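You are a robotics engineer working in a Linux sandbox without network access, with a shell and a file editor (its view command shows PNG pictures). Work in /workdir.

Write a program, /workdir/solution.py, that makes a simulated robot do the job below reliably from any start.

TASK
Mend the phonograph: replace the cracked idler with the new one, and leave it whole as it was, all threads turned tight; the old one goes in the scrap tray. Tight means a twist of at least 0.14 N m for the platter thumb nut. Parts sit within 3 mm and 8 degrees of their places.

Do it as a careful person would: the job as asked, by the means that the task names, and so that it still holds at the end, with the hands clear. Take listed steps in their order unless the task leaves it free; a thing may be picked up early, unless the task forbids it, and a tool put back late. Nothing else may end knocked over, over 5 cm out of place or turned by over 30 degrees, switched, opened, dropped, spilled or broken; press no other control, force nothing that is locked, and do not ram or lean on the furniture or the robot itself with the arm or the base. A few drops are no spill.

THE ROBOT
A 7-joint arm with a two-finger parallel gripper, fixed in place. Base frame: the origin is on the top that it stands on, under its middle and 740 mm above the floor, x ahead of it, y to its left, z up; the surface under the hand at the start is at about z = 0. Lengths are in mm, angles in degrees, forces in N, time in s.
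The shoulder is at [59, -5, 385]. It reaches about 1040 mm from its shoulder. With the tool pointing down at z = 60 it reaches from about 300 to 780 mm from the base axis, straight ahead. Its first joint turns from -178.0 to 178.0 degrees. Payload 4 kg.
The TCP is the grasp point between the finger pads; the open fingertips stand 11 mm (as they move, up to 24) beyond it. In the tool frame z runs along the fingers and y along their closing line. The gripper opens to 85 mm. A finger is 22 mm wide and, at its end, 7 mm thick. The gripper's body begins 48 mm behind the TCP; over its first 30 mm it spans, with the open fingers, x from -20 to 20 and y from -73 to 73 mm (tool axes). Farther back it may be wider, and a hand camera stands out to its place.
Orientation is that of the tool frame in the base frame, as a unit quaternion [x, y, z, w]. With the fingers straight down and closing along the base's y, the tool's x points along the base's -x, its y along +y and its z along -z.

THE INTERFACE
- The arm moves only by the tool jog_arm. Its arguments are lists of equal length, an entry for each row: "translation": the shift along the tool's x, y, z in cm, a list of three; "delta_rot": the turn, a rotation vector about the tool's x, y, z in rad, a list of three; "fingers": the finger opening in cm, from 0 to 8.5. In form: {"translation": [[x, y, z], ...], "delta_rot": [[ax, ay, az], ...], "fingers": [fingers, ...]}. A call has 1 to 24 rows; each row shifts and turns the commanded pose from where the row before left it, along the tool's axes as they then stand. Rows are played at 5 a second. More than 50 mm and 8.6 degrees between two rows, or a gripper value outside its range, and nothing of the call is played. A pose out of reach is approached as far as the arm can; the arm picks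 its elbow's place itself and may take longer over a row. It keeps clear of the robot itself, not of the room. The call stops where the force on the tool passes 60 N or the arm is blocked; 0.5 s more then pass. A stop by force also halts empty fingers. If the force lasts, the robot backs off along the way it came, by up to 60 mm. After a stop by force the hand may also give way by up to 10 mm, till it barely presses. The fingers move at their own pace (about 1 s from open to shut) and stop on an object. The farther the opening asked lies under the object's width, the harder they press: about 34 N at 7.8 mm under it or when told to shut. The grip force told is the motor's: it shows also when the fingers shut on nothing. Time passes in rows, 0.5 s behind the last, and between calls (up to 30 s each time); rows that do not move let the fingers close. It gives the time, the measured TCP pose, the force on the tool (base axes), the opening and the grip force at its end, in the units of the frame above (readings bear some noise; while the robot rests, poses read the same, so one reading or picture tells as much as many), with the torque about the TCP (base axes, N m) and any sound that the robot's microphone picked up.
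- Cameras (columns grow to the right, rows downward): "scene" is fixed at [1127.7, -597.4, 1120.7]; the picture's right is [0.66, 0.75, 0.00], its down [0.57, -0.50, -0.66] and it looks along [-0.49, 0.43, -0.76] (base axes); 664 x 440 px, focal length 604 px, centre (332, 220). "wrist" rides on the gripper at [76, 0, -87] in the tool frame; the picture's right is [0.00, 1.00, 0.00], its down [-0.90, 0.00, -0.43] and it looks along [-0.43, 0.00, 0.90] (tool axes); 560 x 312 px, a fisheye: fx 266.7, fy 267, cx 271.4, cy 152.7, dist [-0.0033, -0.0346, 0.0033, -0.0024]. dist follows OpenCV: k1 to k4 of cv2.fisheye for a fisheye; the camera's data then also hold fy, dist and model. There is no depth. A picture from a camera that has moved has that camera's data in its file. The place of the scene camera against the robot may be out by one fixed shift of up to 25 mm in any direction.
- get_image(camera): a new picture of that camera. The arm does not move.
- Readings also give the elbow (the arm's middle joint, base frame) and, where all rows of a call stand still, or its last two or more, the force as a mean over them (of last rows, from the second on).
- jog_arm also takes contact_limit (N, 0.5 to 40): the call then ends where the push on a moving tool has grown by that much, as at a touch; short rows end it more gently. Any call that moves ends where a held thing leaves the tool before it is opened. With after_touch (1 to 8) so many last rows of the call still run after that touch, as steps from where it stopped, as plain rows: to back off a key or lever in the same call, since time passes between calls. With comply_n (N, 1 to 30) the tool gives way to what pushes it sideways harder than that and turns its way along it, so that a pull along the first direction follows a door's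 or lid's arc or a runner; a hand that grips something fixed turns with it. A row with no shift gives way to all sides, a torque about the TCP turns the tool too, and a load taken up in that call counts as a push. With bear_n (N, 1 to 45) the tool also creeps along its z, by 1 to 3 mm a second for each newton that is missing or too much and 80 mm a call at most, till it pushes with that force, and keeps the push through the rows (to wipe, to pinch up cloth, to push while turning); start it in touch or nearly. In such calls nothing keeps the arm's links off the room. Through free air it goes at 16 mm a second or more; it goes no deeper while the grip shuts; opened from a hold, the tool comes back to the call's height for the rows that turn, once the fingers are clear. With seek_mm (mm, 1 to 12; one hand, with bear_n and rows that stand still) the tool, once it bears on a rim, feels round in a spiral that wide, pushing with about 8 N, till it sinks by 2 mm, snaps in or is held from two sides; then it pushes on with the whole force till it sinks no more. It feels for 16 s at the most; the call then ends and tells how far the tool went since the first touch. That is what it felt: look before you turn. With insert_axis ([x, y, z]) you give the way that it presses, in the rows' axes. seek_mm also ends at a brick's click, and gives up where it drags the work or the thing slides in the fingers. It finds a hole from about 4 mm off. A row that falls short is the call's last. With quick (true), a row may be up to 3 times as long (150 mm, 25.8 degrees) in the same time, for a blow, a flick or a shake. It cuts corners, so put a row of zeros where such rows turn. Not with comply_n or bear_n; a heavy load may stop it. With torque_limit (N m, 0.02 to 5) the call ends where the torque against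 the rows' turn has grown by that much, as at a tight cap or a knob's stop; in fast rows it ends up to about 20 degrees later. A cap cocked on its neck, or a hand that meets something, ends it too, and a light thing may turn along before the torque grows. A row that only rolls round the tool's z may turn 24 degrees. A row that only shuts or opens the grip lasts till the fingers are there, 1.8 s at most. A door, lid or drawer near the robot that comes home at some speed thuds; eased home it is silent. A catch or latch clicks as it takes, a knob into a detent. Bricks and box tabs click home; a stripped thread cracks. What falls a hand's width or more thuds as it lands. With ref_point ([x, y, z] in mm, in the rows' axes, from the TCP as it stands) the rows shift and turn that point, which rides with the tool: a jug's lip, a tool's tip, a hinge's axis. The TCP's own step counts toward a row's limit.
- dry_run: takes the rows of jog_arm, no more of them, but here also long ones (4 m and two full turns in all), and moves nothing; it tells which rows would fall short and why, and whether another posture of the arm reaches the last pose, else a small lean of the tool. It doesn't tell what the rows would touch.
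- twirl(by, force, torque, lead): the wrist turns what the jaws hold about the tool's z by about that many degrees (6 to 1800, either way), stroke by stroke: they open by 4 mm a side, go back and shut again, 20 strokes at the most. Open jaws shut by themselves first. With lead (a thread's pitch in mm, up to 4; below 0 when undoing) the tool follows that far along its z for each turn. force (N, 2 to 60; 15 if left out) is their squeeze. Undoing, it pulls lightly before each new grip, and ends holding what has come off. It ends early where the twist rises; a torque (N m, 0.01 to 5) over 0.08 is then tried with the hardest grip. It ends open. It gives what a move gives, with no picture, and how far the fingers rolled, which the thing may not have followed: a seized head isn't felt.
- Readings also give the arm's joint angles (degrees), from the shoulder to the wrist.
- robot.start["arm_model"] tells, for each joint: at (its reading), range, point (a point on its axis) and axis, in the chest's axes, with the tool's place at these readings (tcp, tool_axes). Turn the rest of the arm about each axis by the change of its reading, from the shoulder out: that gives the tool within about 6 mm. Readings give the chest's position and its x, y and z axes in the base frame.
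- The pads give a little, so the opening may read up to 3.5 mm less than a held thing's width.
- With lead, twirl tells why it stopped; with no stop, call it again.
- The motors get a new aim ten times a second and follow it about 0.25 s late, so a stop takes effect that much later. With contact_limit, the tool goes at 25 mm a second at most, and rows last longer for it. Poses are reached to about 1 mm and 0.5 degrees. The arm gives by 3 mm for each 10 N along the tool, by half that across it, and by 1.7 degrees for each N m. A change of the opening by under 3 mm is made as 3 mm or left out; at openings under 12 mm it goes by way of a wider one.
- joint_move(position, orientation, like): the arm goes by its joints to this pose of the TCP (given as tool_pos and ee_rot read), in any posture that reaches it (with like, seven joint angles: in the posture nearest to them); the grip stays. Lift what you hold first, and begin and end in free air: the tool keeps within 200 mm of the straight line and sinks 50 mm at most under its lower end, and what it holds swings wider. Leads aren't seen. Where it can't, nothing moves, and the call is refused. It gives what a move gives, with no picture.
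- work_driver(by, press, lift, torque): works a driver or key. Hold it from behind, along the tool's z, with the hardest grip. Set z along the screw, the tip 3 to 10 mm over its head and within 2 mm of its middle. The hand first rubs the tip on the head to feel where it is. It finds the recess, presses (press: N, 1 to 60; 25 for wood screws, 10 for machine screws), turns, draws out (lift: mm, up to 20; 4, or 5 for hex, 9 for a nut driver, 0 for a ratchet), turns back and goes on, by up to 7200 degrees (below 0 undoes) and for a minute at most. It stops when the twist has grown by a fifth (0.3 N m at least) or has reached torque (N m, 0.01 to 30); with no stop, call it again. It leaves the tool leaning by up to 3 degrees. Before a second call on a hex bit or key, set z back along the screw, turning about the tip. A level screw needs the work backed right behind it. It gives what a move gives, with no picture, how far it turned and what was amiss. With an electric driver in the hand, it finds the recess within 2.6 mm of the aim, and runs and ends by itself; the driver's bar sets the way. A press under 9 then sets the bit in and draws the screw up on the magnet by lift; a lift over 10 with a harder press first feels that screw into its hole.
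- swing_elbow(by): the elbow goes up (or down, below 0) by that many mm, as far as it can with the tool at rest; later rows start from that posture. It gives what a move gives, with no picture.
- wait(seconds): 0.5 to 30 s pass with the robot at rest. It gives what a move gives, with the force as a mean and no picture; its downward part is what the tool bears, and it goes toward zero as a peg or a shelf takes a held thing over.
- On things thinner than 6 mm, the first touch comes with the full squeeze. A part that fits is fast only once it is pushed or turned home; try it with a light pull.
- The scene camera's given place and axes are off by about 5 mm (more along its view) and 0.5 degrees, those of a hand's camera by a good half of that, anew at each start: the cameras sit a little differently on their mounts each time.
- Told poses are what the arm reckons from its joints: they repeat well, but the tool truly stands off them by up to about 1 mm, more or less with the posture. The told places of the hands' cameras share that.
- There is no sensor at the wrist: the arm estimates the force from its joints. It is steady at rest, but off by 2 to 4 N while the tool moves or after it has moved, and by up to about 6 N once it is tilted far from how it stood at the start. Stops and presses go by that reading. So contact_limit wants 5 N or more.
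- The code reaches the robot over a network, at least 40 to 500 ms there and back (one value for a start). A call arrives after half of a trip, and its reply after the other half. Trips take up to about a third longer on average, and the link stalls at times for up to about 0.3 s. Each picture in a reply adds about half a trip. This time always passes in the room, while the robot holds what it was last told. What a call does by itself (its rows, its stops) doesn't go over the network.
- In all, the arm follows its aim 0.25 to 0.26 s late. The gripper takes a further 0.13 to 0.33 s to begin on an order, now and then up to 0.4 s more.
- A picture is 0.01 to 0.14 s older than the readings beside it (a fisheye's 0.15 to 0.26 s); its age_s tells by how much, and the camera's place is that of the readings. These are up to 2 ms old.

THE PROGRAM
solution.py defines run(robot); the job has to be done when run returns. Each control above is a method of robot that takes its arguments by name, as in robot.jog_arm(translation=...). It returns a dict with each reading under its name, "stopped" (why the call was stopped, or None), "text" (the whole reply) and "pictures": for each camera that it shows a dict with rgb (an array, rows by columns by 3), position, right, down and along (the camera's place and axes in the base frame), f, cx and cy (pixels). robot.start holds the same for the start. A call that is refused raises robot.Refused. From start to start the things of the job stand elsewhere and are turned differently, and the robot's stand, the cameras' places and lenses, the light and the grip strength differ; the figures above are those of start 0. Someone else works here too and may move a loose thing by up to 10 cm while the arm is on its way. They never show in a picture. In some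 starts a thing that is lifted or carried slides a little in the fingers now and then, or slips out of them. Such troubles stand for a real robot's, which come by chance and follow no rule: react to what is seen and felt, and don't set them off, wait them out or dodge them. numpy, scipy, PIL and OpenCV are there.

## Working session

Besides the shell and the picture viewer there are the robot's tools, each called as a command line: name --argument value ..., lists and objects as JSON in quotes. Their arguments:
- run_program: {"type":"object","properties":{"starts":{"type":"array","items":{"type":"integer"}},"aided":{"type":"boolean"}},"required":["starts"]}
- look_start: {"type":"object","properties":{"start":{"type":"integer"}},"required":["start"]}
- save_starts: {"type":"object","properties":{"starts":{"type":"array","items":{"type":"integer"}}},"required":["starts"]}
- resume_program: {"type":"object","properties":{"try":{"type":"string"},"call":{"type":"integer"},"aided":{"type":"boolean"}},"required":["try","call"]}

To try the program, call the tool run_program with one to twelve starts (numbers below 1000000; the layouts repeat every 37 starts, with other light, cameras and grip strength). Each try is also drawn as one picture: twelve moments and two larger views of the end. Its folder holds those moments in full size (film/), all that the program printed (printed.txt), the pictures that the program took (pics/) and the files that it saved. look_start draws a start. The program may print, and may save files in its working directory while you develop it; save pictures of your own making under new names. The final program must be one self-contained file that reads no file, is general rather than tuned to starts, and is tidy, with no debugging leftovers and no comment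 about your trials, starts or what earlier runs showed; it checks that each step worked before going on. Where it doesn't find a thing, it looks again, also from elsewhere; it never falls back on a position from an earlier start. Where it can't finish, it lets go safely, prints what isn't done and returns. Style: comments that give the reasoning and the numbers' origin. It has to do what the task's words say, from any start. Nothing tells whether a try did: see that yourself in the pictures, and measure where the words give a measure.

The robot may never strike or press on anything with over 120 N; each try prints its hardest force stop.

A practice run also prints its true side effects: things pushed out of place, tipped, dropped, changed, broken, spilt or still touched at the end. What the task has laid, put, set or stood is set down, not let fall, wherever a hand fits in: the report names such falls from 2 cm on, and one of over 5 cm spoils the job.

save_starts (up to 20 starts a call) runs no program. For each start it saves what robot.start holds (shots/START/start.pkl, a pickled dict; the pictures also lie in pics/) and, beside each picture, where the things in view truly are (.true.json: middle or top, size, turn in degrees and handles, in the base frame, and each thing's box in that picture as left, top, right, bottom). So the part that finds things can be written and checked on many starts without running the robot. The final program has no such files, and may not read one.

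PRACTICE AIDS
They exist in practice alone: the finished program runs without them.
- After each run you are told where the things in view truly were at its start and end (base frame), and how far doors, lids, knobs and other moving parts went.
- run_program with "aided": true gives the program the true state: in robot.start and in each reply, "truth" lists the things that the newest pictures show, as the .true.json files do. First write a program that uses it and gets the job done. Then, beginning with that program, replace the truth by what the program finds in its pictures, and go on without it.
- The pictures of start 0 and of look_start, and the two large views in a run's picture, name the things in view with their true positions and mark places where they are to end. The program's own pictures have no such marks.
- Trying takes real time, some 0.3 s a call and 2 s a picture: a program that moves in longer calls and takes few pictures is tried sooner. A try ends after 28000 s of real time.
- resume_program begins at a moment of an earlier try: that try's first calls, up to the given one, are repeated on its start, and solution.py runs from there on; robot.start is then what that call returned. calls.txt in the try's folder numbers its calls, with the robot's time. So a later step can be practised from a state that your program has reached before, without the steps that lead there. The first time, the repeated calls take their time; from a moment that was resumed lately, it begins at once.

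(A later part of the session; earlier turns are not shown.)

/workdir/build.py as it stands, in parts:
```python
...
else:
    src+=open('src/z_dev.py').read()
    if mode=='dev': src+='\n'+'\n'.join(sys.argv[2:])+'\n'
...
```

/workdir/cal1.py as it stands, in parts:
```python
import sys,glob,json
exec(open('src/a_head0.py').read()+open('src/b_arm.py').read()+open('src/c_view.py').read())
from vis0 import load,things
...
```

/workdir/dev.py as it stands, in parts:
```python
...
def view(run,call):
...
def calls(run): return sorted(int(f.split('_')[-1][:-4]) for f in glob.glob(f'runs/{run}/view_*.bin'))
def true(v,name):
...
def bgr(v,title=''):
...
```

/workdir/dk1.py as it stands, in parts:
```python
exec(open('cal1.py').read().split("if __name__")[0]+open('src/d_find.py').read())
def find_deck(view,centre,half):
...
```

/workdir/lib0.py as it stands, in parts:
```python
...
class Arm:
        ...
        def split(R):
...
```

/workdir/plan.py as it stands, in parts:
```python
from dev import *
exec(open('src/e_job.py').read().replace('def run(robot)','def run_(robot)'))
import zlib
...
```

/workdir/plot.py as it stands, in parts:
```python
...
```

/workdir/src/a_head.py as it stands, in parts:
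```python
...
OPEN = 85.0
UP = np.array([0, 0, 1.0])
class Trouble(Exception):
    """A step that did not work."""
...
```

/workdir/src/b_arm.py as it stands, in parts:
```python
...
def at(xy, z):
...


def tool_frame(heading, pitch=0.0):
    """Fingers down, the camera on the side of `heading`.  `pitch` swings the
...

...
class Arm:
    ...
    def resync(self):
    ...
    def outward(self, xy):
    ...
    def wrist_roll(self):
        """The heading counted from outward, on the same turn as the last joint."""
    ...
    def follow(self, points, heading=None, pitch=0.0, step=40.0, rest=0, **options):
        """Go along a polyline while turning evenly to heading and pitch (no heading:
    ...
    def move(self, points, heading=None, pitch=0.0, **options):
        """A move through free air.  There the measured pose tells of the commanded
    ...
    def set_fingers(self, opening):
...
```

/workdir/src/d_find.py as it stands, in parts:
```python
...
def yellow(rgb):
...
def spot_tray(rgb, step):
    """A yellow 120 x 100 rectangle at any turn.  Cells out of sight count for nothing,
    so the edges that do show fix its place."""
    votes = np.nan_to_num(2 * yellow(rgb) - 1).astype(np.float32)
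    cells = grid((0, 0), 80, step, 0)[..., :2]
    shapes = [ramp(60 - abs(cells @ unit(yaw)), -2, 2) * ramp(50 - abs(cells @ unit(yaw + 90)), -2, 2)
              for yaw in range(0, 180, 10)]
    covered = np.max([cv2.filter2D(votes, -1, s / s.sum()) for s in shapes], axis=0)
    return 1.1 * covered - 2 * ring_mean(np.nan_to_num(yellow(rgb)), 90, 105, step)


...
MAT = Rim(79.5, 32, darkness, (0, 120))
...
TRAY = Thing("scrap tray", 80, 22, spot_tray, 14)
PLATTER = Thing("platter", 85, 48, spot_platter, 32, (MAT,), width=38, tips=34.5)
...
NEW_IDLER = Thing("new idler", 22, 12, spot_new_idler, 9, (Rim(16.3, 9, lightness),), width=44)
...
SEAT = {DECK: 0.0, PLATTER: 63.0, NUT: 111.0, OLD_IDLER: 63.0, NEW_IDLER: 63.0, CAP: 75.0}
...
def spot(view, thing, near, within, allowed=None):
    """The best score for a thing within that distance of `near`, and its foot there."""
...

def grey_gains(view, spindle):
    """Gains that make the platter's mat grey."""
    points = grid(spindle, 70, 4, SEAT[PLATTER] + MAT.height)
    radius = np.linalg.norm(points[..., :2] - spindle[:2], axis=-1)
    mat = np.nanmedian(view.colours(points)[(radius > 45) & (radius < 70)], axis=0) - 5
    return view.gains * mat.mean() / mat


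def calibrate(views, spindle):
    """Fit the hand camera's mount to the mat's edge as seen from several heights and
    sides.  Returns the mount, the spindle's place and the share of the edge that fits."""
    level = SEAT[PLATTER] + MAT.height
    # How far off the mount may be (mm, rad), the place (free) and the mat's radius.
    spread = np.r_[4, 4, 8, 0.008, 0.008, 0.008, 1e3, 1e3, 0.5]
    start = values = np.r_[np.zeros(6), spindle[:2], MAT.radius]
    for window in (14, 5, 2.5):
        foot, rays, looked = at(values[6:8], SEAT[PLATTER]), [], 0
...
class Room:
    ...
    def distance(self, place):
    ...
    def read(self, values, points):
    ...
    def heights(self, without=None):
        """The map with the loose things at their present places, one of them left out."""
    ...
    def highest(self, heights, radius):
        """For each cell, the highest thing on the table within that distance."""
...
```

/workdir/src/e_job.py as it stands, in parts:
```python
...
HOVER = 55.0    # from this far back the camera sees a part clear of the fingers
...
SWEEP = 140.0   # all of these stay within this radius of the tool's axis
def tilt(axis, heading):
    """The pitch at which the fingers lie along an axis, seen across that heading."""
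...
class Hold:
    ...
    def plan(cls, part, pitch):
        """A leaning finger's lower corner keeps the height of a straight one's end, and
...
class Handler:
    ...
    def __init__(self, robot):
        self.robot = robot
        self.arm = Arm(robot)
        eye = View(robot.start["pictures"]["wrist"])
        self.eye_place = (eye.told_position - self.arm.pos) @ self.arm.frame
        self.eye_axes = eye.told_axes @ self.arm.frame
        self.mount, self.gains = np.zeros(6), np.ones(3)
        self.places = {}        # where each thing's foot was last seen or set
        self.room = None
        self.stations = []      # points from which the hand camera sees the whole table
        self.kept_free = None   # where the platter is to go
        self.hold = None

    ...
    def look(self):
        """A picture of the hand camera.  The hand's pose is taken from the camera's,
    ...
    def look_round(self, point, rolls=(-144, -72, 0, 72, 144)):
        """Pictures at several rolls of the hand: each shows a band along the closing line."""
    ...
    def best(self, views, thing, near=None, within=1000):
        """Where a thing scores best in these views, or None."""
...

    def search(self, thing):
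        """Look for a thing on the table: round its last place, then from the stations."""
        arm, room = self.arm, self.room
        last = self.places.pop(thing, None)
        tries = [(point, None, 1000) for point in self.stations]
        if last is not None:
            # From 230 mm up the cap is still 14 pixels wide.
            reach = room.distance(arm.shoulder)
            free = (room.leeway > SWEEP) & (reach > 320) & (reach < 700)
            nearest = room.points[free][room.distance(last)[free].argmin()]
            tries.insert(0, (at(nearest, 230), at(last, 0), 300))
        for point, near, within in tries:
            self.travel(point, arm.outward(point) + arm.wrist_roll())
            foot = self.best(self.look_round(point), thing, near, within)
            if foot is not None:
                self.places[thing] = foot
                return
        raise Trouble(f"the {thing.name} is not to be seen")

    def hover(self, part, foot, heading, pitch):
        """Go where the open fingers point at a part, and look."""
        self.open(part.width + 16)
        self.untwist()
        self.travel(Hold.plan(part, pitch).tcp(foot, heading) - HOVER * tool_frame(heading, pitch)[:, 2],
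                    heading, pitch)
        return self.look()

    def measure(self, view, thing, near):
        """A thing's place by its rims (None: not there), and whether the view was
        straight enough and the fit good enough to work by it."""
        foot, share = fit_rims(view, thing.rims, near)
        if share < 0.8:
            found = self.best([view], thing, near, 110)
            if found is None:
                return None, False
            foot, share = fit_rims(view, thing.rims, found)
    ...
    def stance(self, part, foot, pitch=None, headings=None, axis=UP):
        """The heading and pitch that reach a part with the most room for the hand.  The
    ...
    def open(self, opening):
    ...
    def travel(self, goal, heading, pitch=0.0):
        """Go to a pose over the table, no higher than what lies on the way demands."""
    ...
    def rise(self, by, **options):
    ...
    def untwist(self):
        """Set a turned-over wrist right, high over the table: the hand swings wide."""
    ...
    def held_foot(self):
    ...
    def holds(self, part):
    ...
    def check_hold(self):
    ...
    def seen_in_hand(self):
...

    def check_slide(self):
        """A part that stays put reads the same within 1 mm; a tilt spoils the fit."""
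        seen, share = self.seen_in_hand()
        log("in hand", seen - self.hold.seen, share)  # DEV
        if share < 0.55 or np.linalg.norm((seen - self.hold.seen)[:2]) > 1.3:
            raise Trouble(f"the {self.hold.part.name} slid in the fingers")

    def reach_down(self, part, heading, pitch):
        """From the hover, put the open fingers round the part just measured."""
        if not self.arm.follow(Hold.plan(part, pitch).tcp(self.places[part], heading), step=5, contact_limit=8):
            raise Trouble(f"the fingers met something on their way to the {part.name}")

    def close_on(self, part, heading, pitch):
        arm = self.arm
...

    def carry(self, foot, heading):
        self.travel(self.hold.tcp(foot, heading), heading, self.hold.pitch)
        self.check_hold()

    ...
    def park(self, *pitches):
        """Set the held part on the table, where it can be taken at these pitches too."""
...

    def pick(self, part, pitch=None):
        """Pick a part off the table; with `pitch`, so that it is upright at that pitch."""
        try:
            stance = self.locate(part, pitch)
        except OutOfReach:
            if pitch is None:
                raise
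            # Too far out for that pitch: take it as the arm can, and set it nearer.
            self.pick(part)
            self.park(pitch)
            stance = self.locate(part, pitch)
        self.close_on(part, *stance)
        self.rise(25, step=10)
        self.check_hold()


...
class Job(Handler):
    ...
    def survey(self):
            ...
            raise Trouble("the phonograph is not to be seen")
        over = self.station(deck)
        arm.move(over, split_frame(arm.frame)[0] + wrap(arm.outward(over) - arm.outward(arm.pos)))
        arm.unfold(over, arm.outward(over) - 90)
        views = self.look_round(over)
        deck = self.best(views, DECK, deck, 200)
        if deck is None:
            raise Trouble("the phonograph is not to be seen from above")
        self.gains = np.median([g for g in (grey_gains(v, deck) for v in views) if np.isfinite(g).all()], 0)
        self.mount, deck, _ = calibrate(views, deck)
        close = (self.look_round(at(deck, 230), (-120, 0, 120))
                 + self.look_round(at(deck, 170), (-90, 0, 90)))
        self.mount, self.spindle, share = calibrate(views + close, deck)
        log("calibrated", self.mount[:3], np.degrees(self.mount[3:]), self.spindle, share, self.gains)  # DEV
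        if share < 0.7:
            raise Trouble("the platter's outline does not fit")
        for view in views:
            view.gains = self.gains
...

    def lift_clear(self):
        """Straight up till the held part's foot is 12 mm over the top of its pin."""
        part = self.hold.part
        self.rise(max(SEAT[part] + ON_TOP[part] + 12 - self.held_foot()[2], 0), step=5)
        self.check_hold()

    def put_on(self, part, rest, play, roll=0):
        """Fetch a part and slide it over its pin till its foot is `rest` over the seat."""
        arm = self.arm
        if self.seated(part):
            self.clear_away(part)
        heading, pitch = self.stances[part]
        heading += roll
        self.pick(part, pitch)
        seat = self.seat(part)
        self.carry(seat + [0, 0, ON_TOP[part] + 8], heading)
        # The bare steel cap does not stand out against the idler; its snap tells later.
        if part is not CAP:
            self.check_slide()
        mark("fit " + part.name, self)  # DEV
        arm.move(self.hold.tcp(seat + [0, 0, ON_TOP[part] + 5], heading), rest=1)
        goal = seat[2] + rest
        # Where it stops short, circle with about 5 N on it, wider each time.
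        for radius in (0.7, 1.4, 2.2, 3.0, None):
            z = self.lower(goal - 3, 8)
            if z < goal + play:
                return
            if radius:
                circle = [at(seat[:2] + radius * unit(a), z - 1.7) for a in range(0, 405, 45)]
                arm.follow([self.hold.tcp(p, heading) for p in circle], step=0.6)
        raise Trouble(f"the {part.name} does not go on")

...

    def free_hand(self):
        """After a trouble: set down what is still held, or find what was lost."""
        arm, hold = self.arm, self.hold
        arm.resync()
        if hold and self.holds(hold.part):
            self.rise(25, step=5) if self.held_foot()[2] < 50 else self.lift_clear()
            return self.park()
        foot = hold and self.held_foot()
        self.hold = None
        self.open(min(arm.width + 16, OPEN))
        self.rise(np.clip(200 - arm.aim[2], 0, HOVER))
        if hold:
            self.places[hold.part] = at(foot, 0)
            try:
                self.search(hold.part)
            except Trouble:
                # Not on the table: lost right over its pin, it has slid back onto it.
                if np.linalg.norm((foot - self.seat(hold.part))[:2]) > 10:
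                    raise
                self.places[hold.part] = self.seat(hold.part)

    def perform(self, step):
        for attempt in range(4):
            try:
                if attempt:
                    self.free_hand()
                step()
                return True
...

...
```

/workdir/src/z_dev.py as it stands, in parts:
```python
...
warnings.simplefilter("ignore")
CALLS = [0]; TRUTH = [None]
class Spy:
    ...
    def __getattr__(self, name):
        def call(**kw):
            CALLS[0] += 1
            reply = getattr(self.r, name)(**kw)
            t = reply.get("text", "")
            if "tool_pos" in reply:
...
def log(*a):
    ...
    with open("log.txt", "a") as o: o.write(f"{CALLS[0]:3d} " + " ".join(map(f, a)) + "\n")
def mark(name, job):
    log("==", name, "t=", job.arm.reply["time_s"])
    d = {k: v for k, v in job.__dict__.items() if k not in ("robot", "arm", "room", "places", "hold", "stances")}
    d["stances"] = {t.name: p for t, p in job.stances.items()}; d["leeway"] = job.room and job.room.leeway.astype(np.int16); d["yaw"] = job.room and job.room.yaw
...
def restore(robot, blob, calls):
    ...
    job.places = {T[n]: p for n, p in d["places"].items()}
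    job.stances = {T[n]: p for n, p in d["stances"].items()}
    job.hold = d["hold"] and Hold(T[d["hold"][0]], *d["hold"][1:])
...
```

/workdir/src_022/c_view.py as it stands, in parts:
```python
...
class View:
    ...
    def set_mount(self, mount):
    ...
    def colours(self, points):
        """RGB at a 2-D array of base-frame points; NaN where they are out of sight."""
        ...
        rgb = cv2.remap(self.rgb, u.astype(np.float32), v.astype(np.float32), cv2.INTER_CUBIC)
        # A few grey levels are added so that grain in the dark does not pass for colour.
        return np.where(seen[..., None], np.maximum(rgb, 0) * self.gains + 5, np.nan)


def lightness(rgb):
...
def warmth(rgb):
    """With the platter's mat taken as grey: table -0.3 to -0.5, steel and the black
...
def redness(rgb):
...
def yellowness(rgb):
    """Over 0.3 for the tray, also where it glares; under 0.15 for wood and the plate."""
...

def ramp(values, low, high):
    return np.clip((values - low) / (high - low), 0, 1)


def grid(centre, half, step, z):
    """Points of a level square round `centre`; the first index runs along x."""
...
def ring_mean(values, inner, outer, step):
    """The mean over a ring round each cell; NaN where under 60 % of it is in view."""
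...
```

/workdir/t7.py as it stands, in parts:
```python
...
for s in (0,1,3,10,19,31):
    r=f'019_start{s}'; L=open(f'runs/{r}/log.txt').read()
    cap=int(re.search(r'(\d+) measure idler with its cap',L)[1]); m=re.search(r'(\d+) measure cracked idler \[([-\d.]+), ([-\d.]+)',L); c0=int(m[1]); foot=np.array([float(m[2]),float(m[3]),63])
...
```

View /workdir/v/a.png

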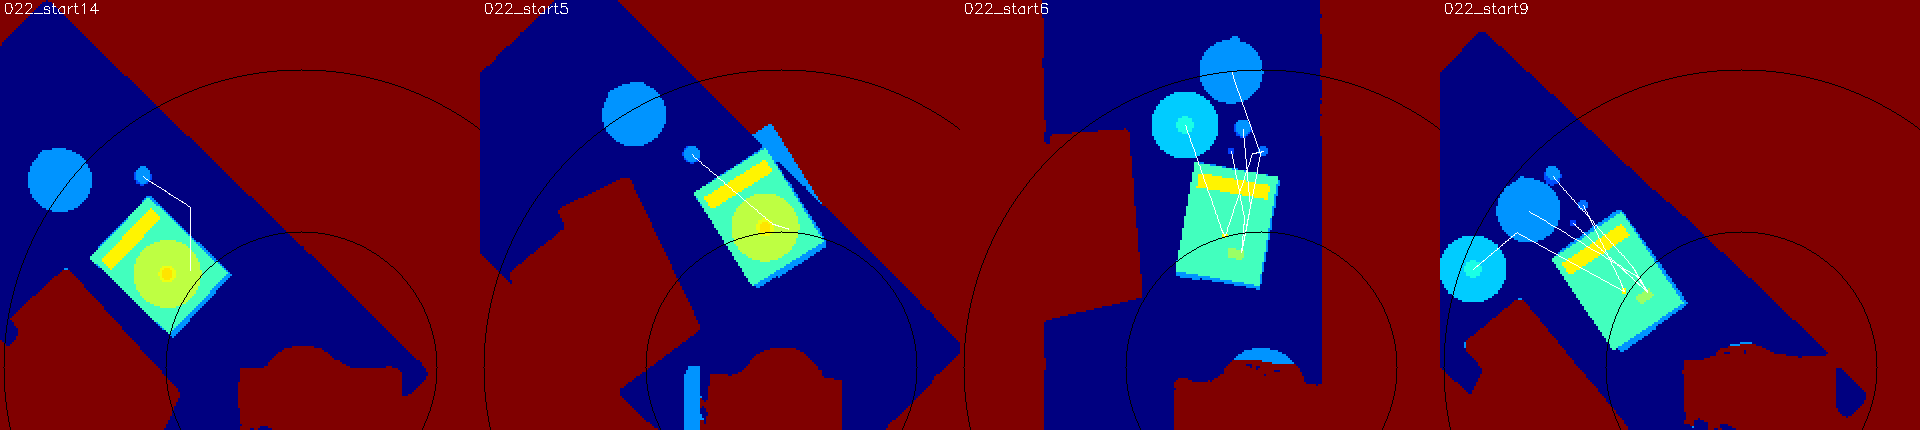

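```bash
cd /workdir && for r in runs/022_* runs/023_* runs/024_*; do echo -n "$(basename $r | cut -c10-): "; grep -E "best (scrap|new)|calibrated" $r/log.txt | head -3 | awk '{if($2=="calibrated") printf "cal %s ", $11; else printf "%s %s ", $3,$5}'; echo -n "| "; done; echo; python -c "
from dev import *
r='023_start22'; cs=calls(r); print(cs)
mont([bgr(view(r,c),str(c)) for c in cs[-5:]+cs[:1]],3,'v/a.png')"
```

```text
11: cal 0.99 scrap 1.05 new 0.98 | 12: cal 0.99 scrap 1.06 new 0.9 | 13: cal 0.97 scrap 1.04 new 0.99 | 14: cal 0.98 scrap 1.05 new 0.99 | 2: cal 0.98 scrap 1.04 new 0.99 | 31: cal 0.96 scrap 1.05 new 0.86 | 4: cal 0.98 scrap 1.02 new 0.99 | 5: cal 0.99 scrap 1.08 new 0.99 | 6: cal 0.99 scrap 1.06 new 0.99 | 7: cal 0.96 scrap 1.04 new 0.98 | 8: cal 0.96 scrap 1.06 new 0.84 | 9: cal 0.95 scrap 1.04 new 0.97 | 0: cal 0.97 scrap 1.06 new 0.98 | 1: cal 0.98 scrap 1.08 new 0.99 | 10: cal 0.97 scrap 1.05 new 0.78 | 15: cal 0.97 scrap 1.04 new 0.96 | 16: cal 0.98 scrap 1.07 new 0.99 | 17: cal 0.95 scrap 1.04 new 0.98 | 18: cal 0.95 scrap 1.06 new 0.99 | 19: cal 0.98 scrap 1.06 new 0.99 | 20: cal 0.99 scrap 1.07 new 0.98 | 21: cal 0.98 scrap 1.05 new 0.94 | 22: cal 0.98 scrap 0.6 new 0.99 | 3: cal 0.97 scrap 1.05 new 0.98 | 23: cal 0.99 scrap 1.06 new 0.98 | 24: cal 0.98 scrap 1.05 new 0.92 | 25: cal 0.94 scrap 1.02 new 0.98 | 26: cal 0.98 scrap 1.03 new 0.99 | 27: cal 0.97 scrap 1.06 new 0.98 | 28: cal 0.99 scrap 0.18 new 0.94 | 29: cal 0.98 scrap 1.06 new 0.99 | 30: cal 0.96 scrap 1.03 new 0.98 | 32: cal 0.99 scrap 1.07 new 0.99 | 33: cal 0.99 scrap 1.03 new 0.98 | 34: cal 0.99 scrap 1.04 new 1.0 | 35: cal 0.96 scrap 1.05 new 0.99 | 
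[5, 7, 9, 11, 13, 15, 17, 19, 21, 23, 25, 28, 30, 32, 34, 36]
```

View /workdir/v/a.png

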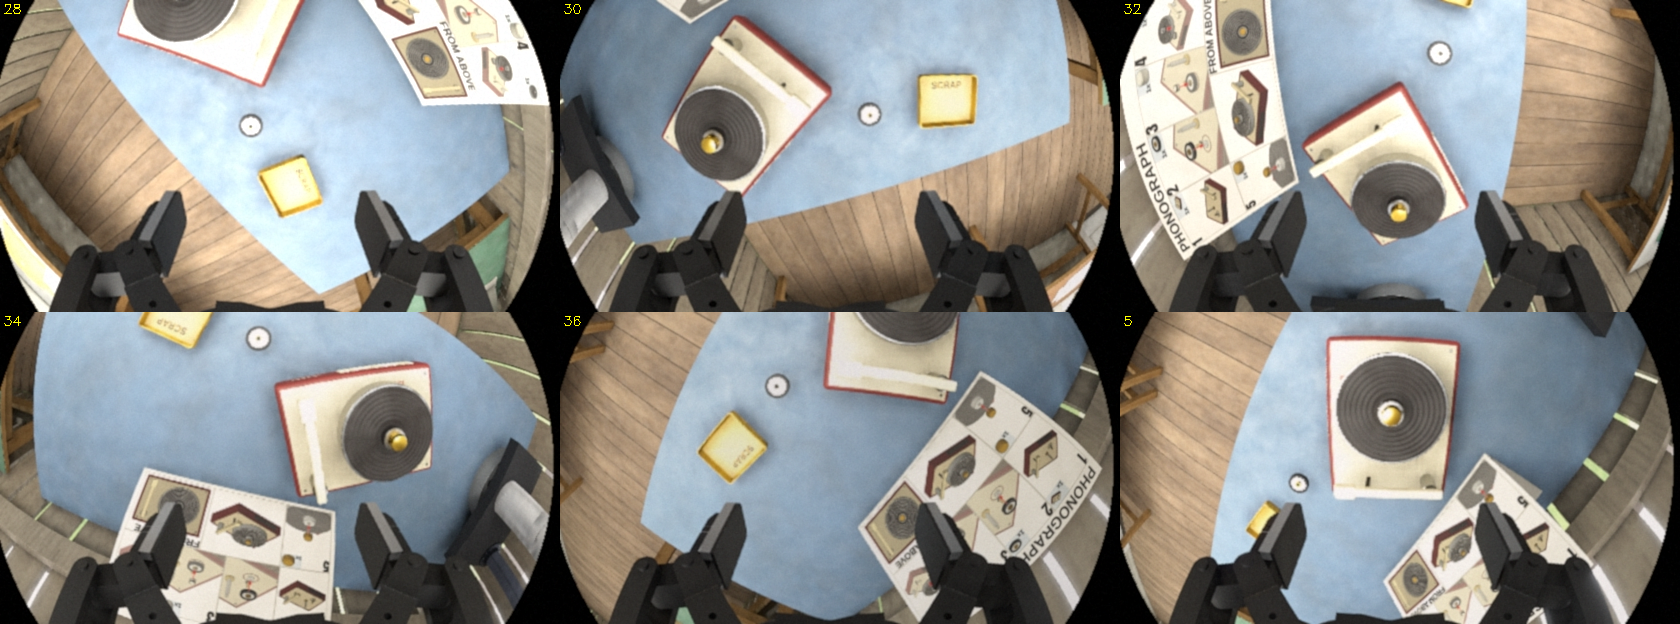

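```bash
cd /workdir && cat > col3.py <<'E'
from dev import *
ims=[]
for r in sorted(glob.glob('runs/02[234]_*')):
    r=os.path.basename(r); cs=calls(r)[:16]; vs=[view(r,c) for c in cs[-5:]]
    t=[np.array(x['top']) for v in vs for x in v.d['truth'] if 'tray' in x['name'] and 'top' in x][0]
    rows=[]
    for v in vs:
        c=v.colours(grid(t,35,3,6)); 
        if np.isfinite(c).all(): rows.append([np.median(yellowness(c)),np.median(warmth(c)),*np.median(c/v.gains,(0,1))])
    rows=np.array(rows); k=rows[:,0].argmin()
    if rows[k,0]<0.33: print(r,np.round(rows[:,0],2),np.round(rows[:,1],2),np.round(rows[k,2:]),np.round(vs[0].gains,2))
    if r[-2:] in('28',): ims+=[bgr(v) for v in vs[:3]]
mont(ims,3,'v/a.png')
E
python col3.py
```

```text
022_start4 [0.33 0.33 0.34 0.36 0.35] [0.32 0.32 0.35 0.37 0.36] [260. 245. 161.] [0.93 1.   1.09]
022_start5 [0.37 0.31 0.33] [0.36 0.25 0.27] [260. 260. 188.] [0.96 1.   1.04]
023_start20 [0.25 0.19 0.28] [0.25 0.19 0.26] [260. 260. 214.] [1. 1. 1.]
023_start22 [0.13 0.19 0.19] [0.01 0.11 0.13] [260. 260. 229.] [0.94 1.   1.06]
024_start28 [0.17 0.18 0.15] [-0.02  0.03 -0.04] [260. 259. 214.] [0.9  0.99 1.14]
024_start30 [0.37 0.32 0.3  0.35 0.37] [0.33 0.34 0.31 0.38 0.41] [240. 234. 174.] [0.99 1.01 1.  ]
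024_start33 [0.18 0.16 0.19 0.28 0.27] [0.08 0.06 0.09 0.2  0.18] [260. 260. 211.] [0.94 0.99 1.09]
```

View /workdir/v/a.png

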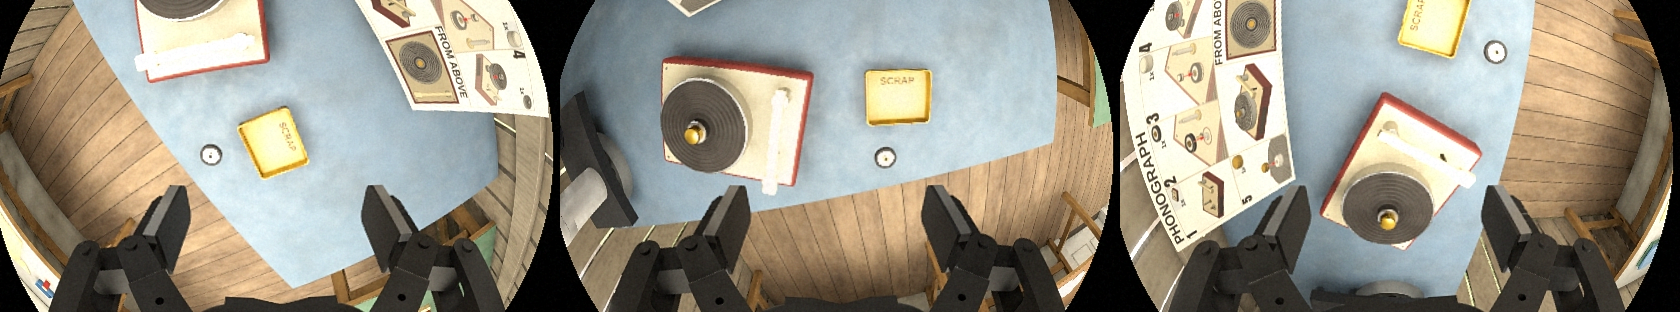

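```bash
cd /workdir && python - <<'E'
p='src/c_view.py'; s=open(p).read()
s=s.replace('''        # A few grey levels are added so that grain in the dark does not pass for colour.
        return np.where(seen[..., None], np.maximum(rgb, 0) * self.gains + 5, np.nan)''','''        # Glare has lost the colour cast, so the gains fade out there.  A few grey levels
        # are added so that grain in the dark does not pass for colour.
        gains = 1 + (self.gains - 1) * (1 - glare(rgb)[..., None])
        return np.where(seen[..., None], np.maximum(rgb, 0) * gains + 5, np.nan)''')
s=s.replace('''def ramp(values''','''def glare(rgb):
    return ramp(np.minimum(rgb[..., 0], rgb[..., 1]), 225, 250)


def ramp(values''')
open(p,'w').write(s)
p='src/d_find.py'; s=open(p).read()
s=s.replace('''    so the edges that do show fix its place."""
    votes = np.nan_to_num(2 * yellow(rgb) - 1).astype(np.float32)''','''    so the edges that do show fix its place.  Its floor may glare nearly white."""
    tray = np.maximum(yellow(rgb), glare(rgb))
    votes = np.nan_to_num(2 * tray - 1).astype(np.float32)''').replace("ring_mean(np.nan_to_num(yellow(rgb)), 90, 105, step)","ring_mean(np.nan_to_num(tray), 90, 105, step)")
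open(p,'w').write(s)
E
cat > t9.py <<'E'
from dev import *
from multiprocessing import Pool
def f(r):
    r=os.path.basename(r); cs=calls(r)[:16]; vs=[view(r,c) for c in cs[:5]+cs[-5:]]
    for v in vs: v.gains=vs[-1].gains; v.set_mount(vs[-1].d['mount'])
    out=r[9:]
    for T,name,key in((TRAY,'tray','top'),(NEW_IDLER,'new idler','centre')):
        t=[np.array(x[key]) for v in vs for x in v.d['truth'] if name in x['name'] and key in x][0]
        s,p=max((spot(v,T,at((60,0),0),1000) for v in vs),key=lambda h:h[0])
        s2,p2=max((spot(v,T,at((60,0),0),1000,lambda P:np.linalg.norm(P[...,:2]-t[:2],axis=-1)>T.radius*1.3) for v in vs),key=lambda h:h[0])
        out+=' %.2f/%d/%.2f'%(s,np.linalg.norm((p-t)[:2]),s2)
    return out
if __name__=='__main__': print(' | '.join(Pool(8).map(f,sorted(glob.glob('runs/02[234]_*')))))
E
nproc; time python t9.py
```

```text
2
11 1.07/4/0.07 0.98/3/0.61 | 12 1.03/1/0.48 0.99/4/0.74 | 13 1.04/3/0.25 0.99/3/0.79 | 14 1.05/3/0.47 0.99/3/0.75 | 2 1.04/2/0.35 0.99/2/0.65 | 31 1.04/7/0.64 0.95/4/0.67 | 4 1.02/3/0.17 0.99/4/0.69 | 5 1.08/1/0.55 0.99/1/0.62 | 6 1.07/0/0.62 1.00/2/0.65 | 7 1.04/1/0.32 0.98/3/0.76 | 8 1.06/4/0.69 0.96/3/0.81 | 9 1.04/10/0.36 0.97/12/0.70 | 0 1.06/3/0.35 0.99/4/0.63 | 1 1.08/7/0.04 0.99/3/0.74 | 10 1.05/2/0.56 0.94/5/0.56 | 15 1.02/2/0.42 0.97/6/0.66 | 16 1.07/5/0.23 0.99/4/0.66 | 17 1.04/4/0.48 0.98/1/0.63 | 18 1.06/5/0.16 0.99/2/0.83 | 19 1.06/2/0.54 0.99/3/0.84 | 20 1.07/3/0.60 0.98/2/0.62 | 21 1.05/7/0.64 0.98/2/0.64 | 22 1.01/7/0.77 0.99/6/0.62 | 3 1.05/2/0.39 0.98/4/0.62 | 23 1.06/1/0.17 0.98/2/0.82 | 24 1.01/1/0.55 0.92/4/0.63 | 25 1.02/5/0.10 0.98/6/0.61 | 26 1.03/1/0.05 0.99/4/0.80 | 27 1.06/13/0.29 0.99/5/0.63 | 28 1.05/5/0.75 1.00/4/0.62 | 29 1.06/2/0.41 0.99/2/0.72 | 30 1.03/1/0.63 0.98/2/0.82 | 32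 1.07/6/0.23 0.98/3/0.70 | 33 1.05/4/0.68 0.98/3/0.63 | 34 1.04/5/0.57 1.00/5/0.83 | 35 1.06/2/0.46 0.99/3/0.69
real	6m34.871s
user	12m8.365s
sys	0m45.640s
```

```bash
cd /workdir && cat > fd.py <<'E'
def mat_pose(views, near):
    """The foot and axis of the platter however it lies, or None: a circle is fitted to
    the lines of sight that graze the mat, the largest patch of dark grey."""
    eyes, rays = [], []
    points = grid(near, 260, 2, 70)
    for view in views:
        rgb = view.colours(points)
        soft = cv2.blur(rgb, (3, 3))
        grey = (abs(warmth(soft)) < 0.17) & (abs(redness(soft)) < 0.12) & (lightness(soft) < view.mat_light + 0.4)
        patches, count = ndimage.label(ndimage.binary_opening(grey, np.ones((7, 7))))
        if count:
            mat = ndimage.binary_fill_holes(patches == 1 + np.bincount(patches.ravel())[1:].argmax())
            edge = mat & ~ndimage.binary_erosion(mat) & ndimage.minimum_filter(np.isfinite(rgb[..., 0]), 13, mode="constant")
            rays.append(points[edge] - view.position)
            eyes.append(np.tile(view.position, (edge.sum(), 1)))
    DBG[:] = [eyes, rays]
    if sum(map(len, rays)) < 200:
        return None
    eyes, rays = np.concatenate(eyes), np.concatenate(rays)

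    def pose(x):
        return x[:3], np.r_[x[3:], 1] / np.linalg.norm(np.r_[x[3:], 1])

    def misfit(x):
        middle, axis = pose(x)
        hits = eyes + rays * ((middle - eyes) @ axis / (rays @ axis))[:, None]
        return np.linalg.norm(hits - middle, axis=1) - MAT.radius

    x = np.r_[np.median(eyes + rays, axis=0), 0, 0]
    for scale in (20, 5, 1.5):
        x = optimize.least_squares(misfit, x, loss="cauchy", f_scale=scale, x_scale=[1, 1, 1, 0.02, 0.02]).x
    middle, axis = pose(x)
    share = np.mean(abs(misfit(x)) < 3)
    DBG.append(share)
    return (middle - MAT.height * axis, axis) if share > 0.6 else None
DBG=[]
E
cat > t10.py <<'E'
from dev import *
exec(open('fd.py').read())
def test(r,cs,near):
    vs=[view(r,c) for c in cs]; v0=view(r.replace('021','023'),calls(r.replace('021','023'))[2]); v0.gains=vs[0].gains
    sp=true(v0,'platter')[0]; P=grid(sp,70,4,95); rad=np.linalg.norm(P[...,:2]-sp[:2],axis=-1); ml=np.nanmedian(lightness(v0.colours(P))[(rad>45)&(rad<70)])
    for v in vs: v.mat_light=ml
    res=mat_pose(vs,near); t=true(vs[0],'platter')
    print(r,'light',round(ml,2),'share',DBG[-1] if len(DBG)>2 else None,'true',t,'fit',res and (np.round(res[0]+24*res[1],1),round(np.degrees(np.arccos(res[1][2])),1)))
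    ims=[]
    for v,e,ry in zip(vs,*DBG[:2]):
        P=grid(near,260,2,70); im=np.nan_to_num(v.colours(P)).clip(0,255).astype(np.uint8)[:,:,::-1].copy()
        q=np.rint(((e+ry)[:,:2]-P[0,0,:2])/2).astype(int); im[q[:,0],q[:,1]]=(0,255,0); ims.append(im)
    return ims+[ims[0]*0]*(5-len(ims))
if __name__=='__main__':
    ims=test('021_start10',[263,265,267,269,271],(660,-60))+test('021_start10',[288,290,292,294,296],(660,-60))
    for r in ('022_start11','022_start14'):
        n=[int(l.split()[0]) for l in open(f'runs/{r}/log.txt') if 'TROUBLE' in l][0]; cs=[c for c in calls(r) if c>n+1][:5]
        ims+=test(r,cs,view(r,n+1).hand[0])
    mont(ims,5,'v/a.png')
E
python t10.py
```

```text
021_start10 light 4.3 share 0.7949526813880127 true (array([669., -69.,  94.]), 20) fit (array([669.4, -69.2,  92.2]), np.float64(18.4))
021_start10 light 4.3 share 0.6528301886792452 true (array([669., -69.,  94.]), 20) fit (array([669.7, -68.9,  93.5]), np.float64(19.2))
022_start11 light 4.06 share 0.723744292237443 true (array([345., -12.,  87.]), 0) fit (array([343.1, -10. ,  83.6]), np.float64(4.3))
022_start14 light 4.31 share 0.5677966101694916 true (array([  5., 271.,  77.]), 45) fit None
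```

View /workdir/v/a.png

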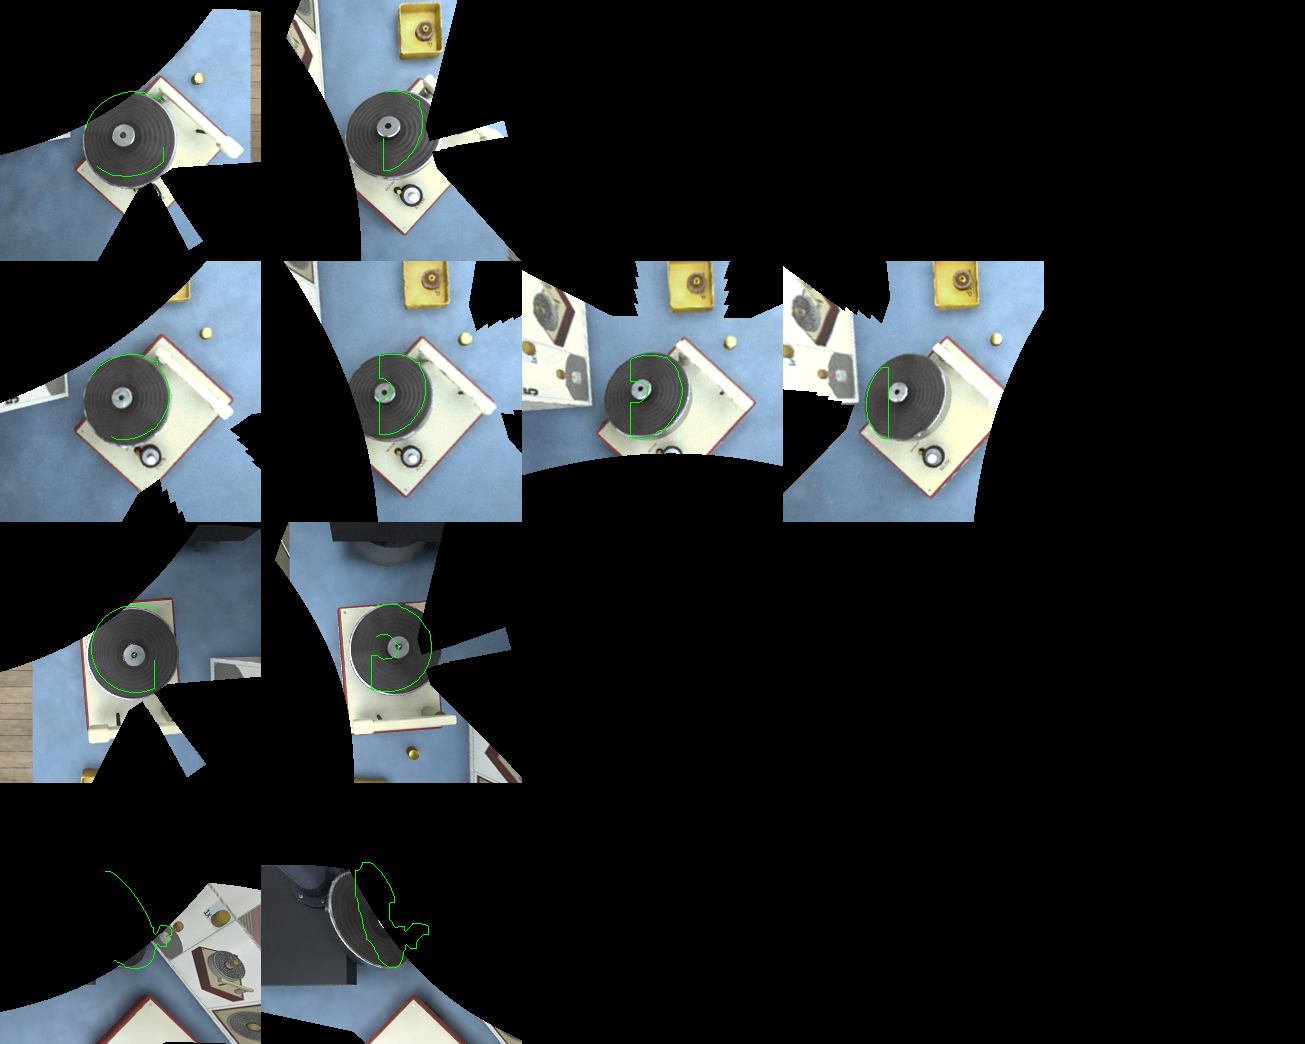

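```bash
cd /workdir && python - <<'E'
s=open('fd.py').read()
s=s.replace("cv2.blur(rgb, (3, 3))","cv2.GaussianBlur(rgb, (3, 3), 0)")
i=s.index("            mat = ndimage.binary_fill"); j=s.index("            rays.append")
s=s[:i]+'''            mat = patches == 1 + np.bincount(patches.ravel())[1:].argmax()
            hull = cv2.fillConvexPoly(np.zeros(mat.shape, np.uint8), cv2.convexHull(cv2.findNonZero(np.uint8(mat))), 1)
            clear = ndimage.minimum_filter(np.isfinite(rgb[..., 0]), 13, mode="constant")
            edge = mat & clear & ~ndimage.binary_erosion(hull)
'''+s[j:]
open('fd.py','w').write(s)
E
python t10.py
```

```text
021_start10 light 4.3 share 0.9737373737373738 true (array([669., -69.,  94.]), 20) fit (array([670.1, -69.1,  92.4]), np.float64(18.2))
021_start10 light 4.3 share 0.9613848202396804 true (array([669., -69.,  94.]), 20) fit (array([669.9, -68.8,  94.6]), np.float64(18.8))
022_start11 light 4.06 share 0.9294755877034359 true (array([345., -12.,  87.]), 0) fit (array([343.8, -10.2,  85. ]), np.float64(1.9))
022_start14 light 4.31 share 1.0 true (array([  5., 271.,  77.]), 45) fit (array([196.6, 289.7, 306. ]), np.float64(1.3))
```

```bash
cd /workdir && python - <<'E'
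p='src/d_find.py'; s=open(p).read()
i=s.index('def grey_gains'); j=s.index('def calibrate')
s=s[:i]+'''def mat_colour(views, spindle):
    points = grid(spindle, 70, 4, SEAT[PLATTER] + MAT.height)
    radius = np.linalg.norm(points[..., :2] - spindle[:2], axis=-1)
    return np.nanmedian([view.colours(points)[(radius > 45) & (radius < 70)] for view in views], axis=(0, 1))


def fallen_platter(views, near, mat_light):
    """The foot and axis of the platter however it lies, or None: a circle is fitted to
    the lines of sight that graze the mat, which is the largest patch of dark grey."""
    points, eyes, rays = grid(near, 260, 2, 70), [np.zeros((0, 3))], [np.zeros((0, 3))]
    for view in views:
        rgb = cv2.GaussianBlur(view.colours(points), (3, 3), 0)
        grey = (abs(warmth(rgb)) < 0.17) & (abs(redness(rgb)) < 0.12) & (lightness(rgb) < mat_light + 0.4)
        patches, count = ndimage.label(ndimage.binary_opening(grey, np.ones((7, 7))))
        if count:
            mat = patches == 1 + np.bincount(patches.ravel())[1:].argmax()
            hull = cv2.fillConvexPoly(np.uint8(mat), cv2.convexHull(cv2.findNonZero(np.uint8(mat))), 1)
            in_sight = ndimage.minimum_filter(np.isfinite(rgb[..., 0]), 13, mode="constant")
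            rays.append(points[mat & in_sight & ~ndimage.binary_erosion(hull)] - view.position)
            eyes.append(np.tile(view.position, (len(rays[-1]), 1)))
    eyes, rays = np.concatenate(eyes), np.concatenate(rays)
    if len(rays) < 200:
        return None

    def spokes(x):
        """From a circle's middle x[:3] to where the rays meet its plane, of slope x[3:]."""
        normal = np.r_[x[3:], 1]
        return eyes + rays * ((x[:3] - eyes) @ normal / (rays @ normal))[:, None] - x[:3]

    x = np.r_[np.median(eyes + rays, axis=0), 0, 0]
    for scale in (20, 5, 1.5):
        fit = optimize.least_squares(lambda x: np.linalg.norm(spokes(x), axis=1) - MAT.radius, x,
                                     loss="cauchy", f_scale=scale, x_scale=[1, 1, 1, 0.02, 0.02])
        x = fit.x
    fitting = spokes(x)[abs(fit.fun) < 3]
    sectors = np.unique(np.degrees(np.arctan2(fitting[:, 1], fitting[:, 0])) // 15)
    log("fallen platter", x, len(fitting) / len(rays), len(sectors))  # DEV
    if len(fitting) < 0.6 * len(rays) or len(sectors) < 16 or not 20 < x[2] < 180:
        return None
    axis = np.r_[x[3:], 1] / np.linalg.norm(np.r_[x[3:], 1])
    return x[:3] - MAT.height * axis, axis


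'''+s[j:]
open(p,'w').write(s)

p='src/e_job.py'; s=open(p).read()
s=s.replace('''        self.gains = np.median([g for g in (grey_gains(v, deck) for v in views) if np.isfinite(g).all()], 0)
''','''        mat = mat_colour(views, deck)
        self.gains, self.mat_light = self.gains * (mat.mean() - 5) / (mat - 5), lightness(mat)
''')
s=s.replace('''        self.mount, self.gains = np.zeros(6), np.ones(3)
        self.places = {}        # where each thing's foot was last seen or set
''','''        self.mount, self.gains, self.mat_light = np.zeros(6), np.ones(3), None
        self.places = {}        # where each thing's foot was last seen or set
        self.missed = {}        # the same for things that are no longer there
''')
i=s.index('    def search('); j=s.index('    def hover(')
s=s[:i]+'''    def search(self, thing):
        """Look for a thing round its last place, then from the stations.  A part that has
        fallen on the deck is fetched down, so that it ends on the table either way."""
        arm, room = self.arm, self.room
        if thing in self.places:
            self.missed[thing] = self.places.pop(thing)
        last = self.missed.get(thing)
        tries = [(point, None, 1000) for point in self.stations]
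        if last is not None:
            # From 230 mm up the cap is still 14 pixels wide.
            reach = room.distance(arm.shoulder)
            free = (room.leeway > SWEEP) & (reach > 320) & (reach < 700)
            nearest = room.points[free][room.distance(last)[free].argmin()]
            tries.insert(0, (at(nearest, 230), at(last, 0), 300))
        self.rise(max(200 - arm.aim[2], 0))
        self.open(OPEN)
        self.untwist()
        for point, near, within in tries:
            self.travel(point, arm.outward(point) + arm.wrist_roll())
            views = self.look_round(point)
            fallen = self.find_fallen(views, thing, point if near is None else near)
            if fallen:
                return self.salvage(thing, *fallen)
            foot = self.best(views, thing, near, within)
            if foot is not None:
                self.places[thing] = foot
                return
        raise Trouble(f"the {thing.name} is not to be seen")

    def find_fallen(self, views, part, near):
        if part is PLATTER:
            pose = fallen_platter(views, near, self.mat_light)
            return pose if pose and pose[0][2] > 8 else None

'''+s[j:]
i=s.index('    def pick(')
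s=s[:i]+'''    def salvage(self, part, foot, axis):
        """Take a part from where it has fallen and set it on the table.  Its place is
        known to some 3 mm only, so the fingers open wide and stop at a touch."""
        arm = self.arm
        heading, pitch = self.stance(part, foot, axis=axis)
        hold, lean = Hold.plan(part, pitch), pitch + tilt(axis, heading)
        frame = tool_frame(heading, lean)
        tcp = foot - frame @ hold.offset
        self.open(part.width + 16)
        self.travel(tcp - HOVER * frame[:, 2], heading, lean)
        self.look()  # DEV
        if not arm.follow(tcp, step=4, contact_limit=6):
            arm.move(arm.aim - 2.5 * frame[:, 2])
        arm.set_fingers(0)
        log("salvage", part.name, foot, axis, heading - arm.outward(foot), pitch, lean, "short", (tcp - arm.pos) @ frame[:, 2], arm.width)  # DEV
        if not self.holds(part):
            raise Trouble(f"the fingers missed the fallen {part.name}")
        arm.resync()
        self.hold = hold
        self.lift_clear()
        arm.move(arm.aim, heading, pitch)
        self.park()

'''+s[i:]
i=s.index('    def lift_clear('); j=s.index('    def put_on(')
s=s[:i]+s[j:]
s=s.replace('''    def carry(self, foot, heading):''','''    def lift_clear(self):
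        """Straight up till the held part is 12 mm over whatever stands beneath it."""
        room, foot = self.room, self.held_foot()
        beneath = room.read(room.highest(room.heights(self.hold.part), self.hold.part.radius + 5), foot)
        self.rise(max(beneath + 12 - foot[2], 5), step=5)
        self.check_hold()

    def carry(self, foot, heading):''')
i=s.index('    def free_hand('); j=s.index('    def perform(')
s=s[:i]+'''    def free_hand(self):
        """After a trouble: set down what is still held, or find what was lost."""
        arm, hold = self.arm, self.hold
        arm.resync()
        if hold and self.holds(hold.part):
            self.lift_clear()
            return self.park()
        if hold:
            self.places[hold.part], self.hold = self.held_foot(), None
        self.open(min(arm.width + 16, OPEN))
        self.rise(np.clip(200 - arm.aim[2], 0, HOVER))
        if hold:
            self.search(hold.part)

'''+s[j:]
i=s.index('    def check_slide('); j=s.index('    def reach_down(')
s=s[:i]+'''    def check_slide(self):
        """A part that stays put reads the same within 1 mm.  One that has sunk in the
        fingers seems to have come towards the camera by three quarters of that; it is
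        still true to its pin.  A tilt spoils the fit, and the part has to be taken afresh."""
        seen, share = self.seen_in_hand()
        shift = (seen - self.hold.seen)[0]
        log("in hand", seen - self.hold.seen, share)  # DEV
        if share < 0.55 or not -1.3 < shift < (1.3 if self.hold.part is PLATTER else 4.5):
            raise Trouble(f"the {self.hold.part.name} slid in the fingers")
        if shift > 1.3:
            self.hold.offset += shift / 0.75 * -self.arm.frame[2]

'''+s[j:]
s=s.replace("for attempt in range(4):","for attempt in range(7):")
open(p,'w').write(s)

p='src/z_dev.py'; s=open(p).read()
s=s.replace('"hold", "stances")}','"hold", "stances", "missed")}').replace('''    job.stances = {T[n]''','''    job.missed = {}; JOB[:] = [job]
    job.stances = {T[n]''').replace('''def mark(name, job):
''','''def mark(name, job):
    JOB[:] = [job]
''').replace("CALLS = [0]; TRUTH = [None]","CALLS = [0]; TRUTH = [None]; JOB = [None]; HOOK = [None]").replace('''        def call(**kw):
''','''        def call(**kw):
            return HOOK[0](real, name, kw) if HOOK[0] else real(**kw)
        def real(**kw):
''').replace("> 700:","> 1100:")
open(p,'w').write(s)
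E
cat > drops.py <<'E'
# dev only: lets parts fall at random rows of a carry, to exercise the recovery
RNG = [None]; DROPS = {}
def drop_hook(real, name, kw):
    job = JOB[0]
    if name == "jog_arm" and job and job.hold and "contact_limit" not in kw and kw["fingers"][0] == 0:
        if RNG[0] is None: RNG[0] = np.random.default_rng(int(abs(job.spindle[0]) * 1000) + SEED)
        part = job.hold.part; steps = np.linalg.norm(kw["translation"], axis=1)
        hits = np.flatnonzero((RNG[0].random(len(steps)) < HAZARD) & (steps > 0.3))
        if len(hits) and DROPS.get(part, 0) < MAXDROPS and job.holds(part):
            DROPS[part] = DROPS.get(part, 0) + 1; k = hits[0]
            cut = {key: list(v[:k + 3]) for key, v in kw.items()}
            cut["fingers"] = [0] * k + [part.width / 10 + 0.8] * (len(cut["fingers"]) - k)
            real(**cut)
            reply = real(translation=[[0, 0, 0]] * 3, delta_rot=[[0, 0, 0]] * 3, fingers=[part.width / 10 + 0.8] * 3)
            reply["stopped"] = "DROPPED"; log("DROPPED", part.name, reply["tool_pos"]); return reply
    return real(**kw)
HOOK[0] = drop_hook
E
cat > truthfind.py <<'E'
_ff = Job.find_fallen
def ff(self, views, part, near):
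    t = [x for T in SEEN[-5:] for x in T or [] if x["name"].endswith(part.name) and "centre" in x]
    log("LANDED", part.name, t and (t[0]["centre"], t[0]["tilt"]), "near", near)
    if t and t[0]["tilt"] > 40 and part is not PLATTER:
        c = np.array(t[0]["centre"], float)
        reach = np.linalg.norm((c - self.arm.shoulder)[:2])
        if 290 < reach < 700 and self.room.read(self.room.leeway, c) > 60: self.look_round(at(c, max(c[2] + 85, 110) + 40 * (self.room.read(self.room.highest(self.room.heights(), 140), c) > 60)), (-90, 0, 90))
        raise RuntimeError("tumbled")
    if part is PLATTER: return _ff(self, views, part, near)
    if t and (t[0]["centre"][2] > part.height / 2 + 5): return np.array(t[0]["centre"]) - UP * part.height / 2, UP
Job.find_fallen = ff
SEEN = []
_keep = keep
def keep(job, view): SEEN.append(TRUTH[0]); _keep(job, view)
Job.tighten_nut = lambda self: None
E
python build.py dev "SEED=1; HAZARD=0.03; MAXDROPS=3" "$(cat drops.py)" "$(cat truthfind.py)" && echo ok
```

```text
ok
```

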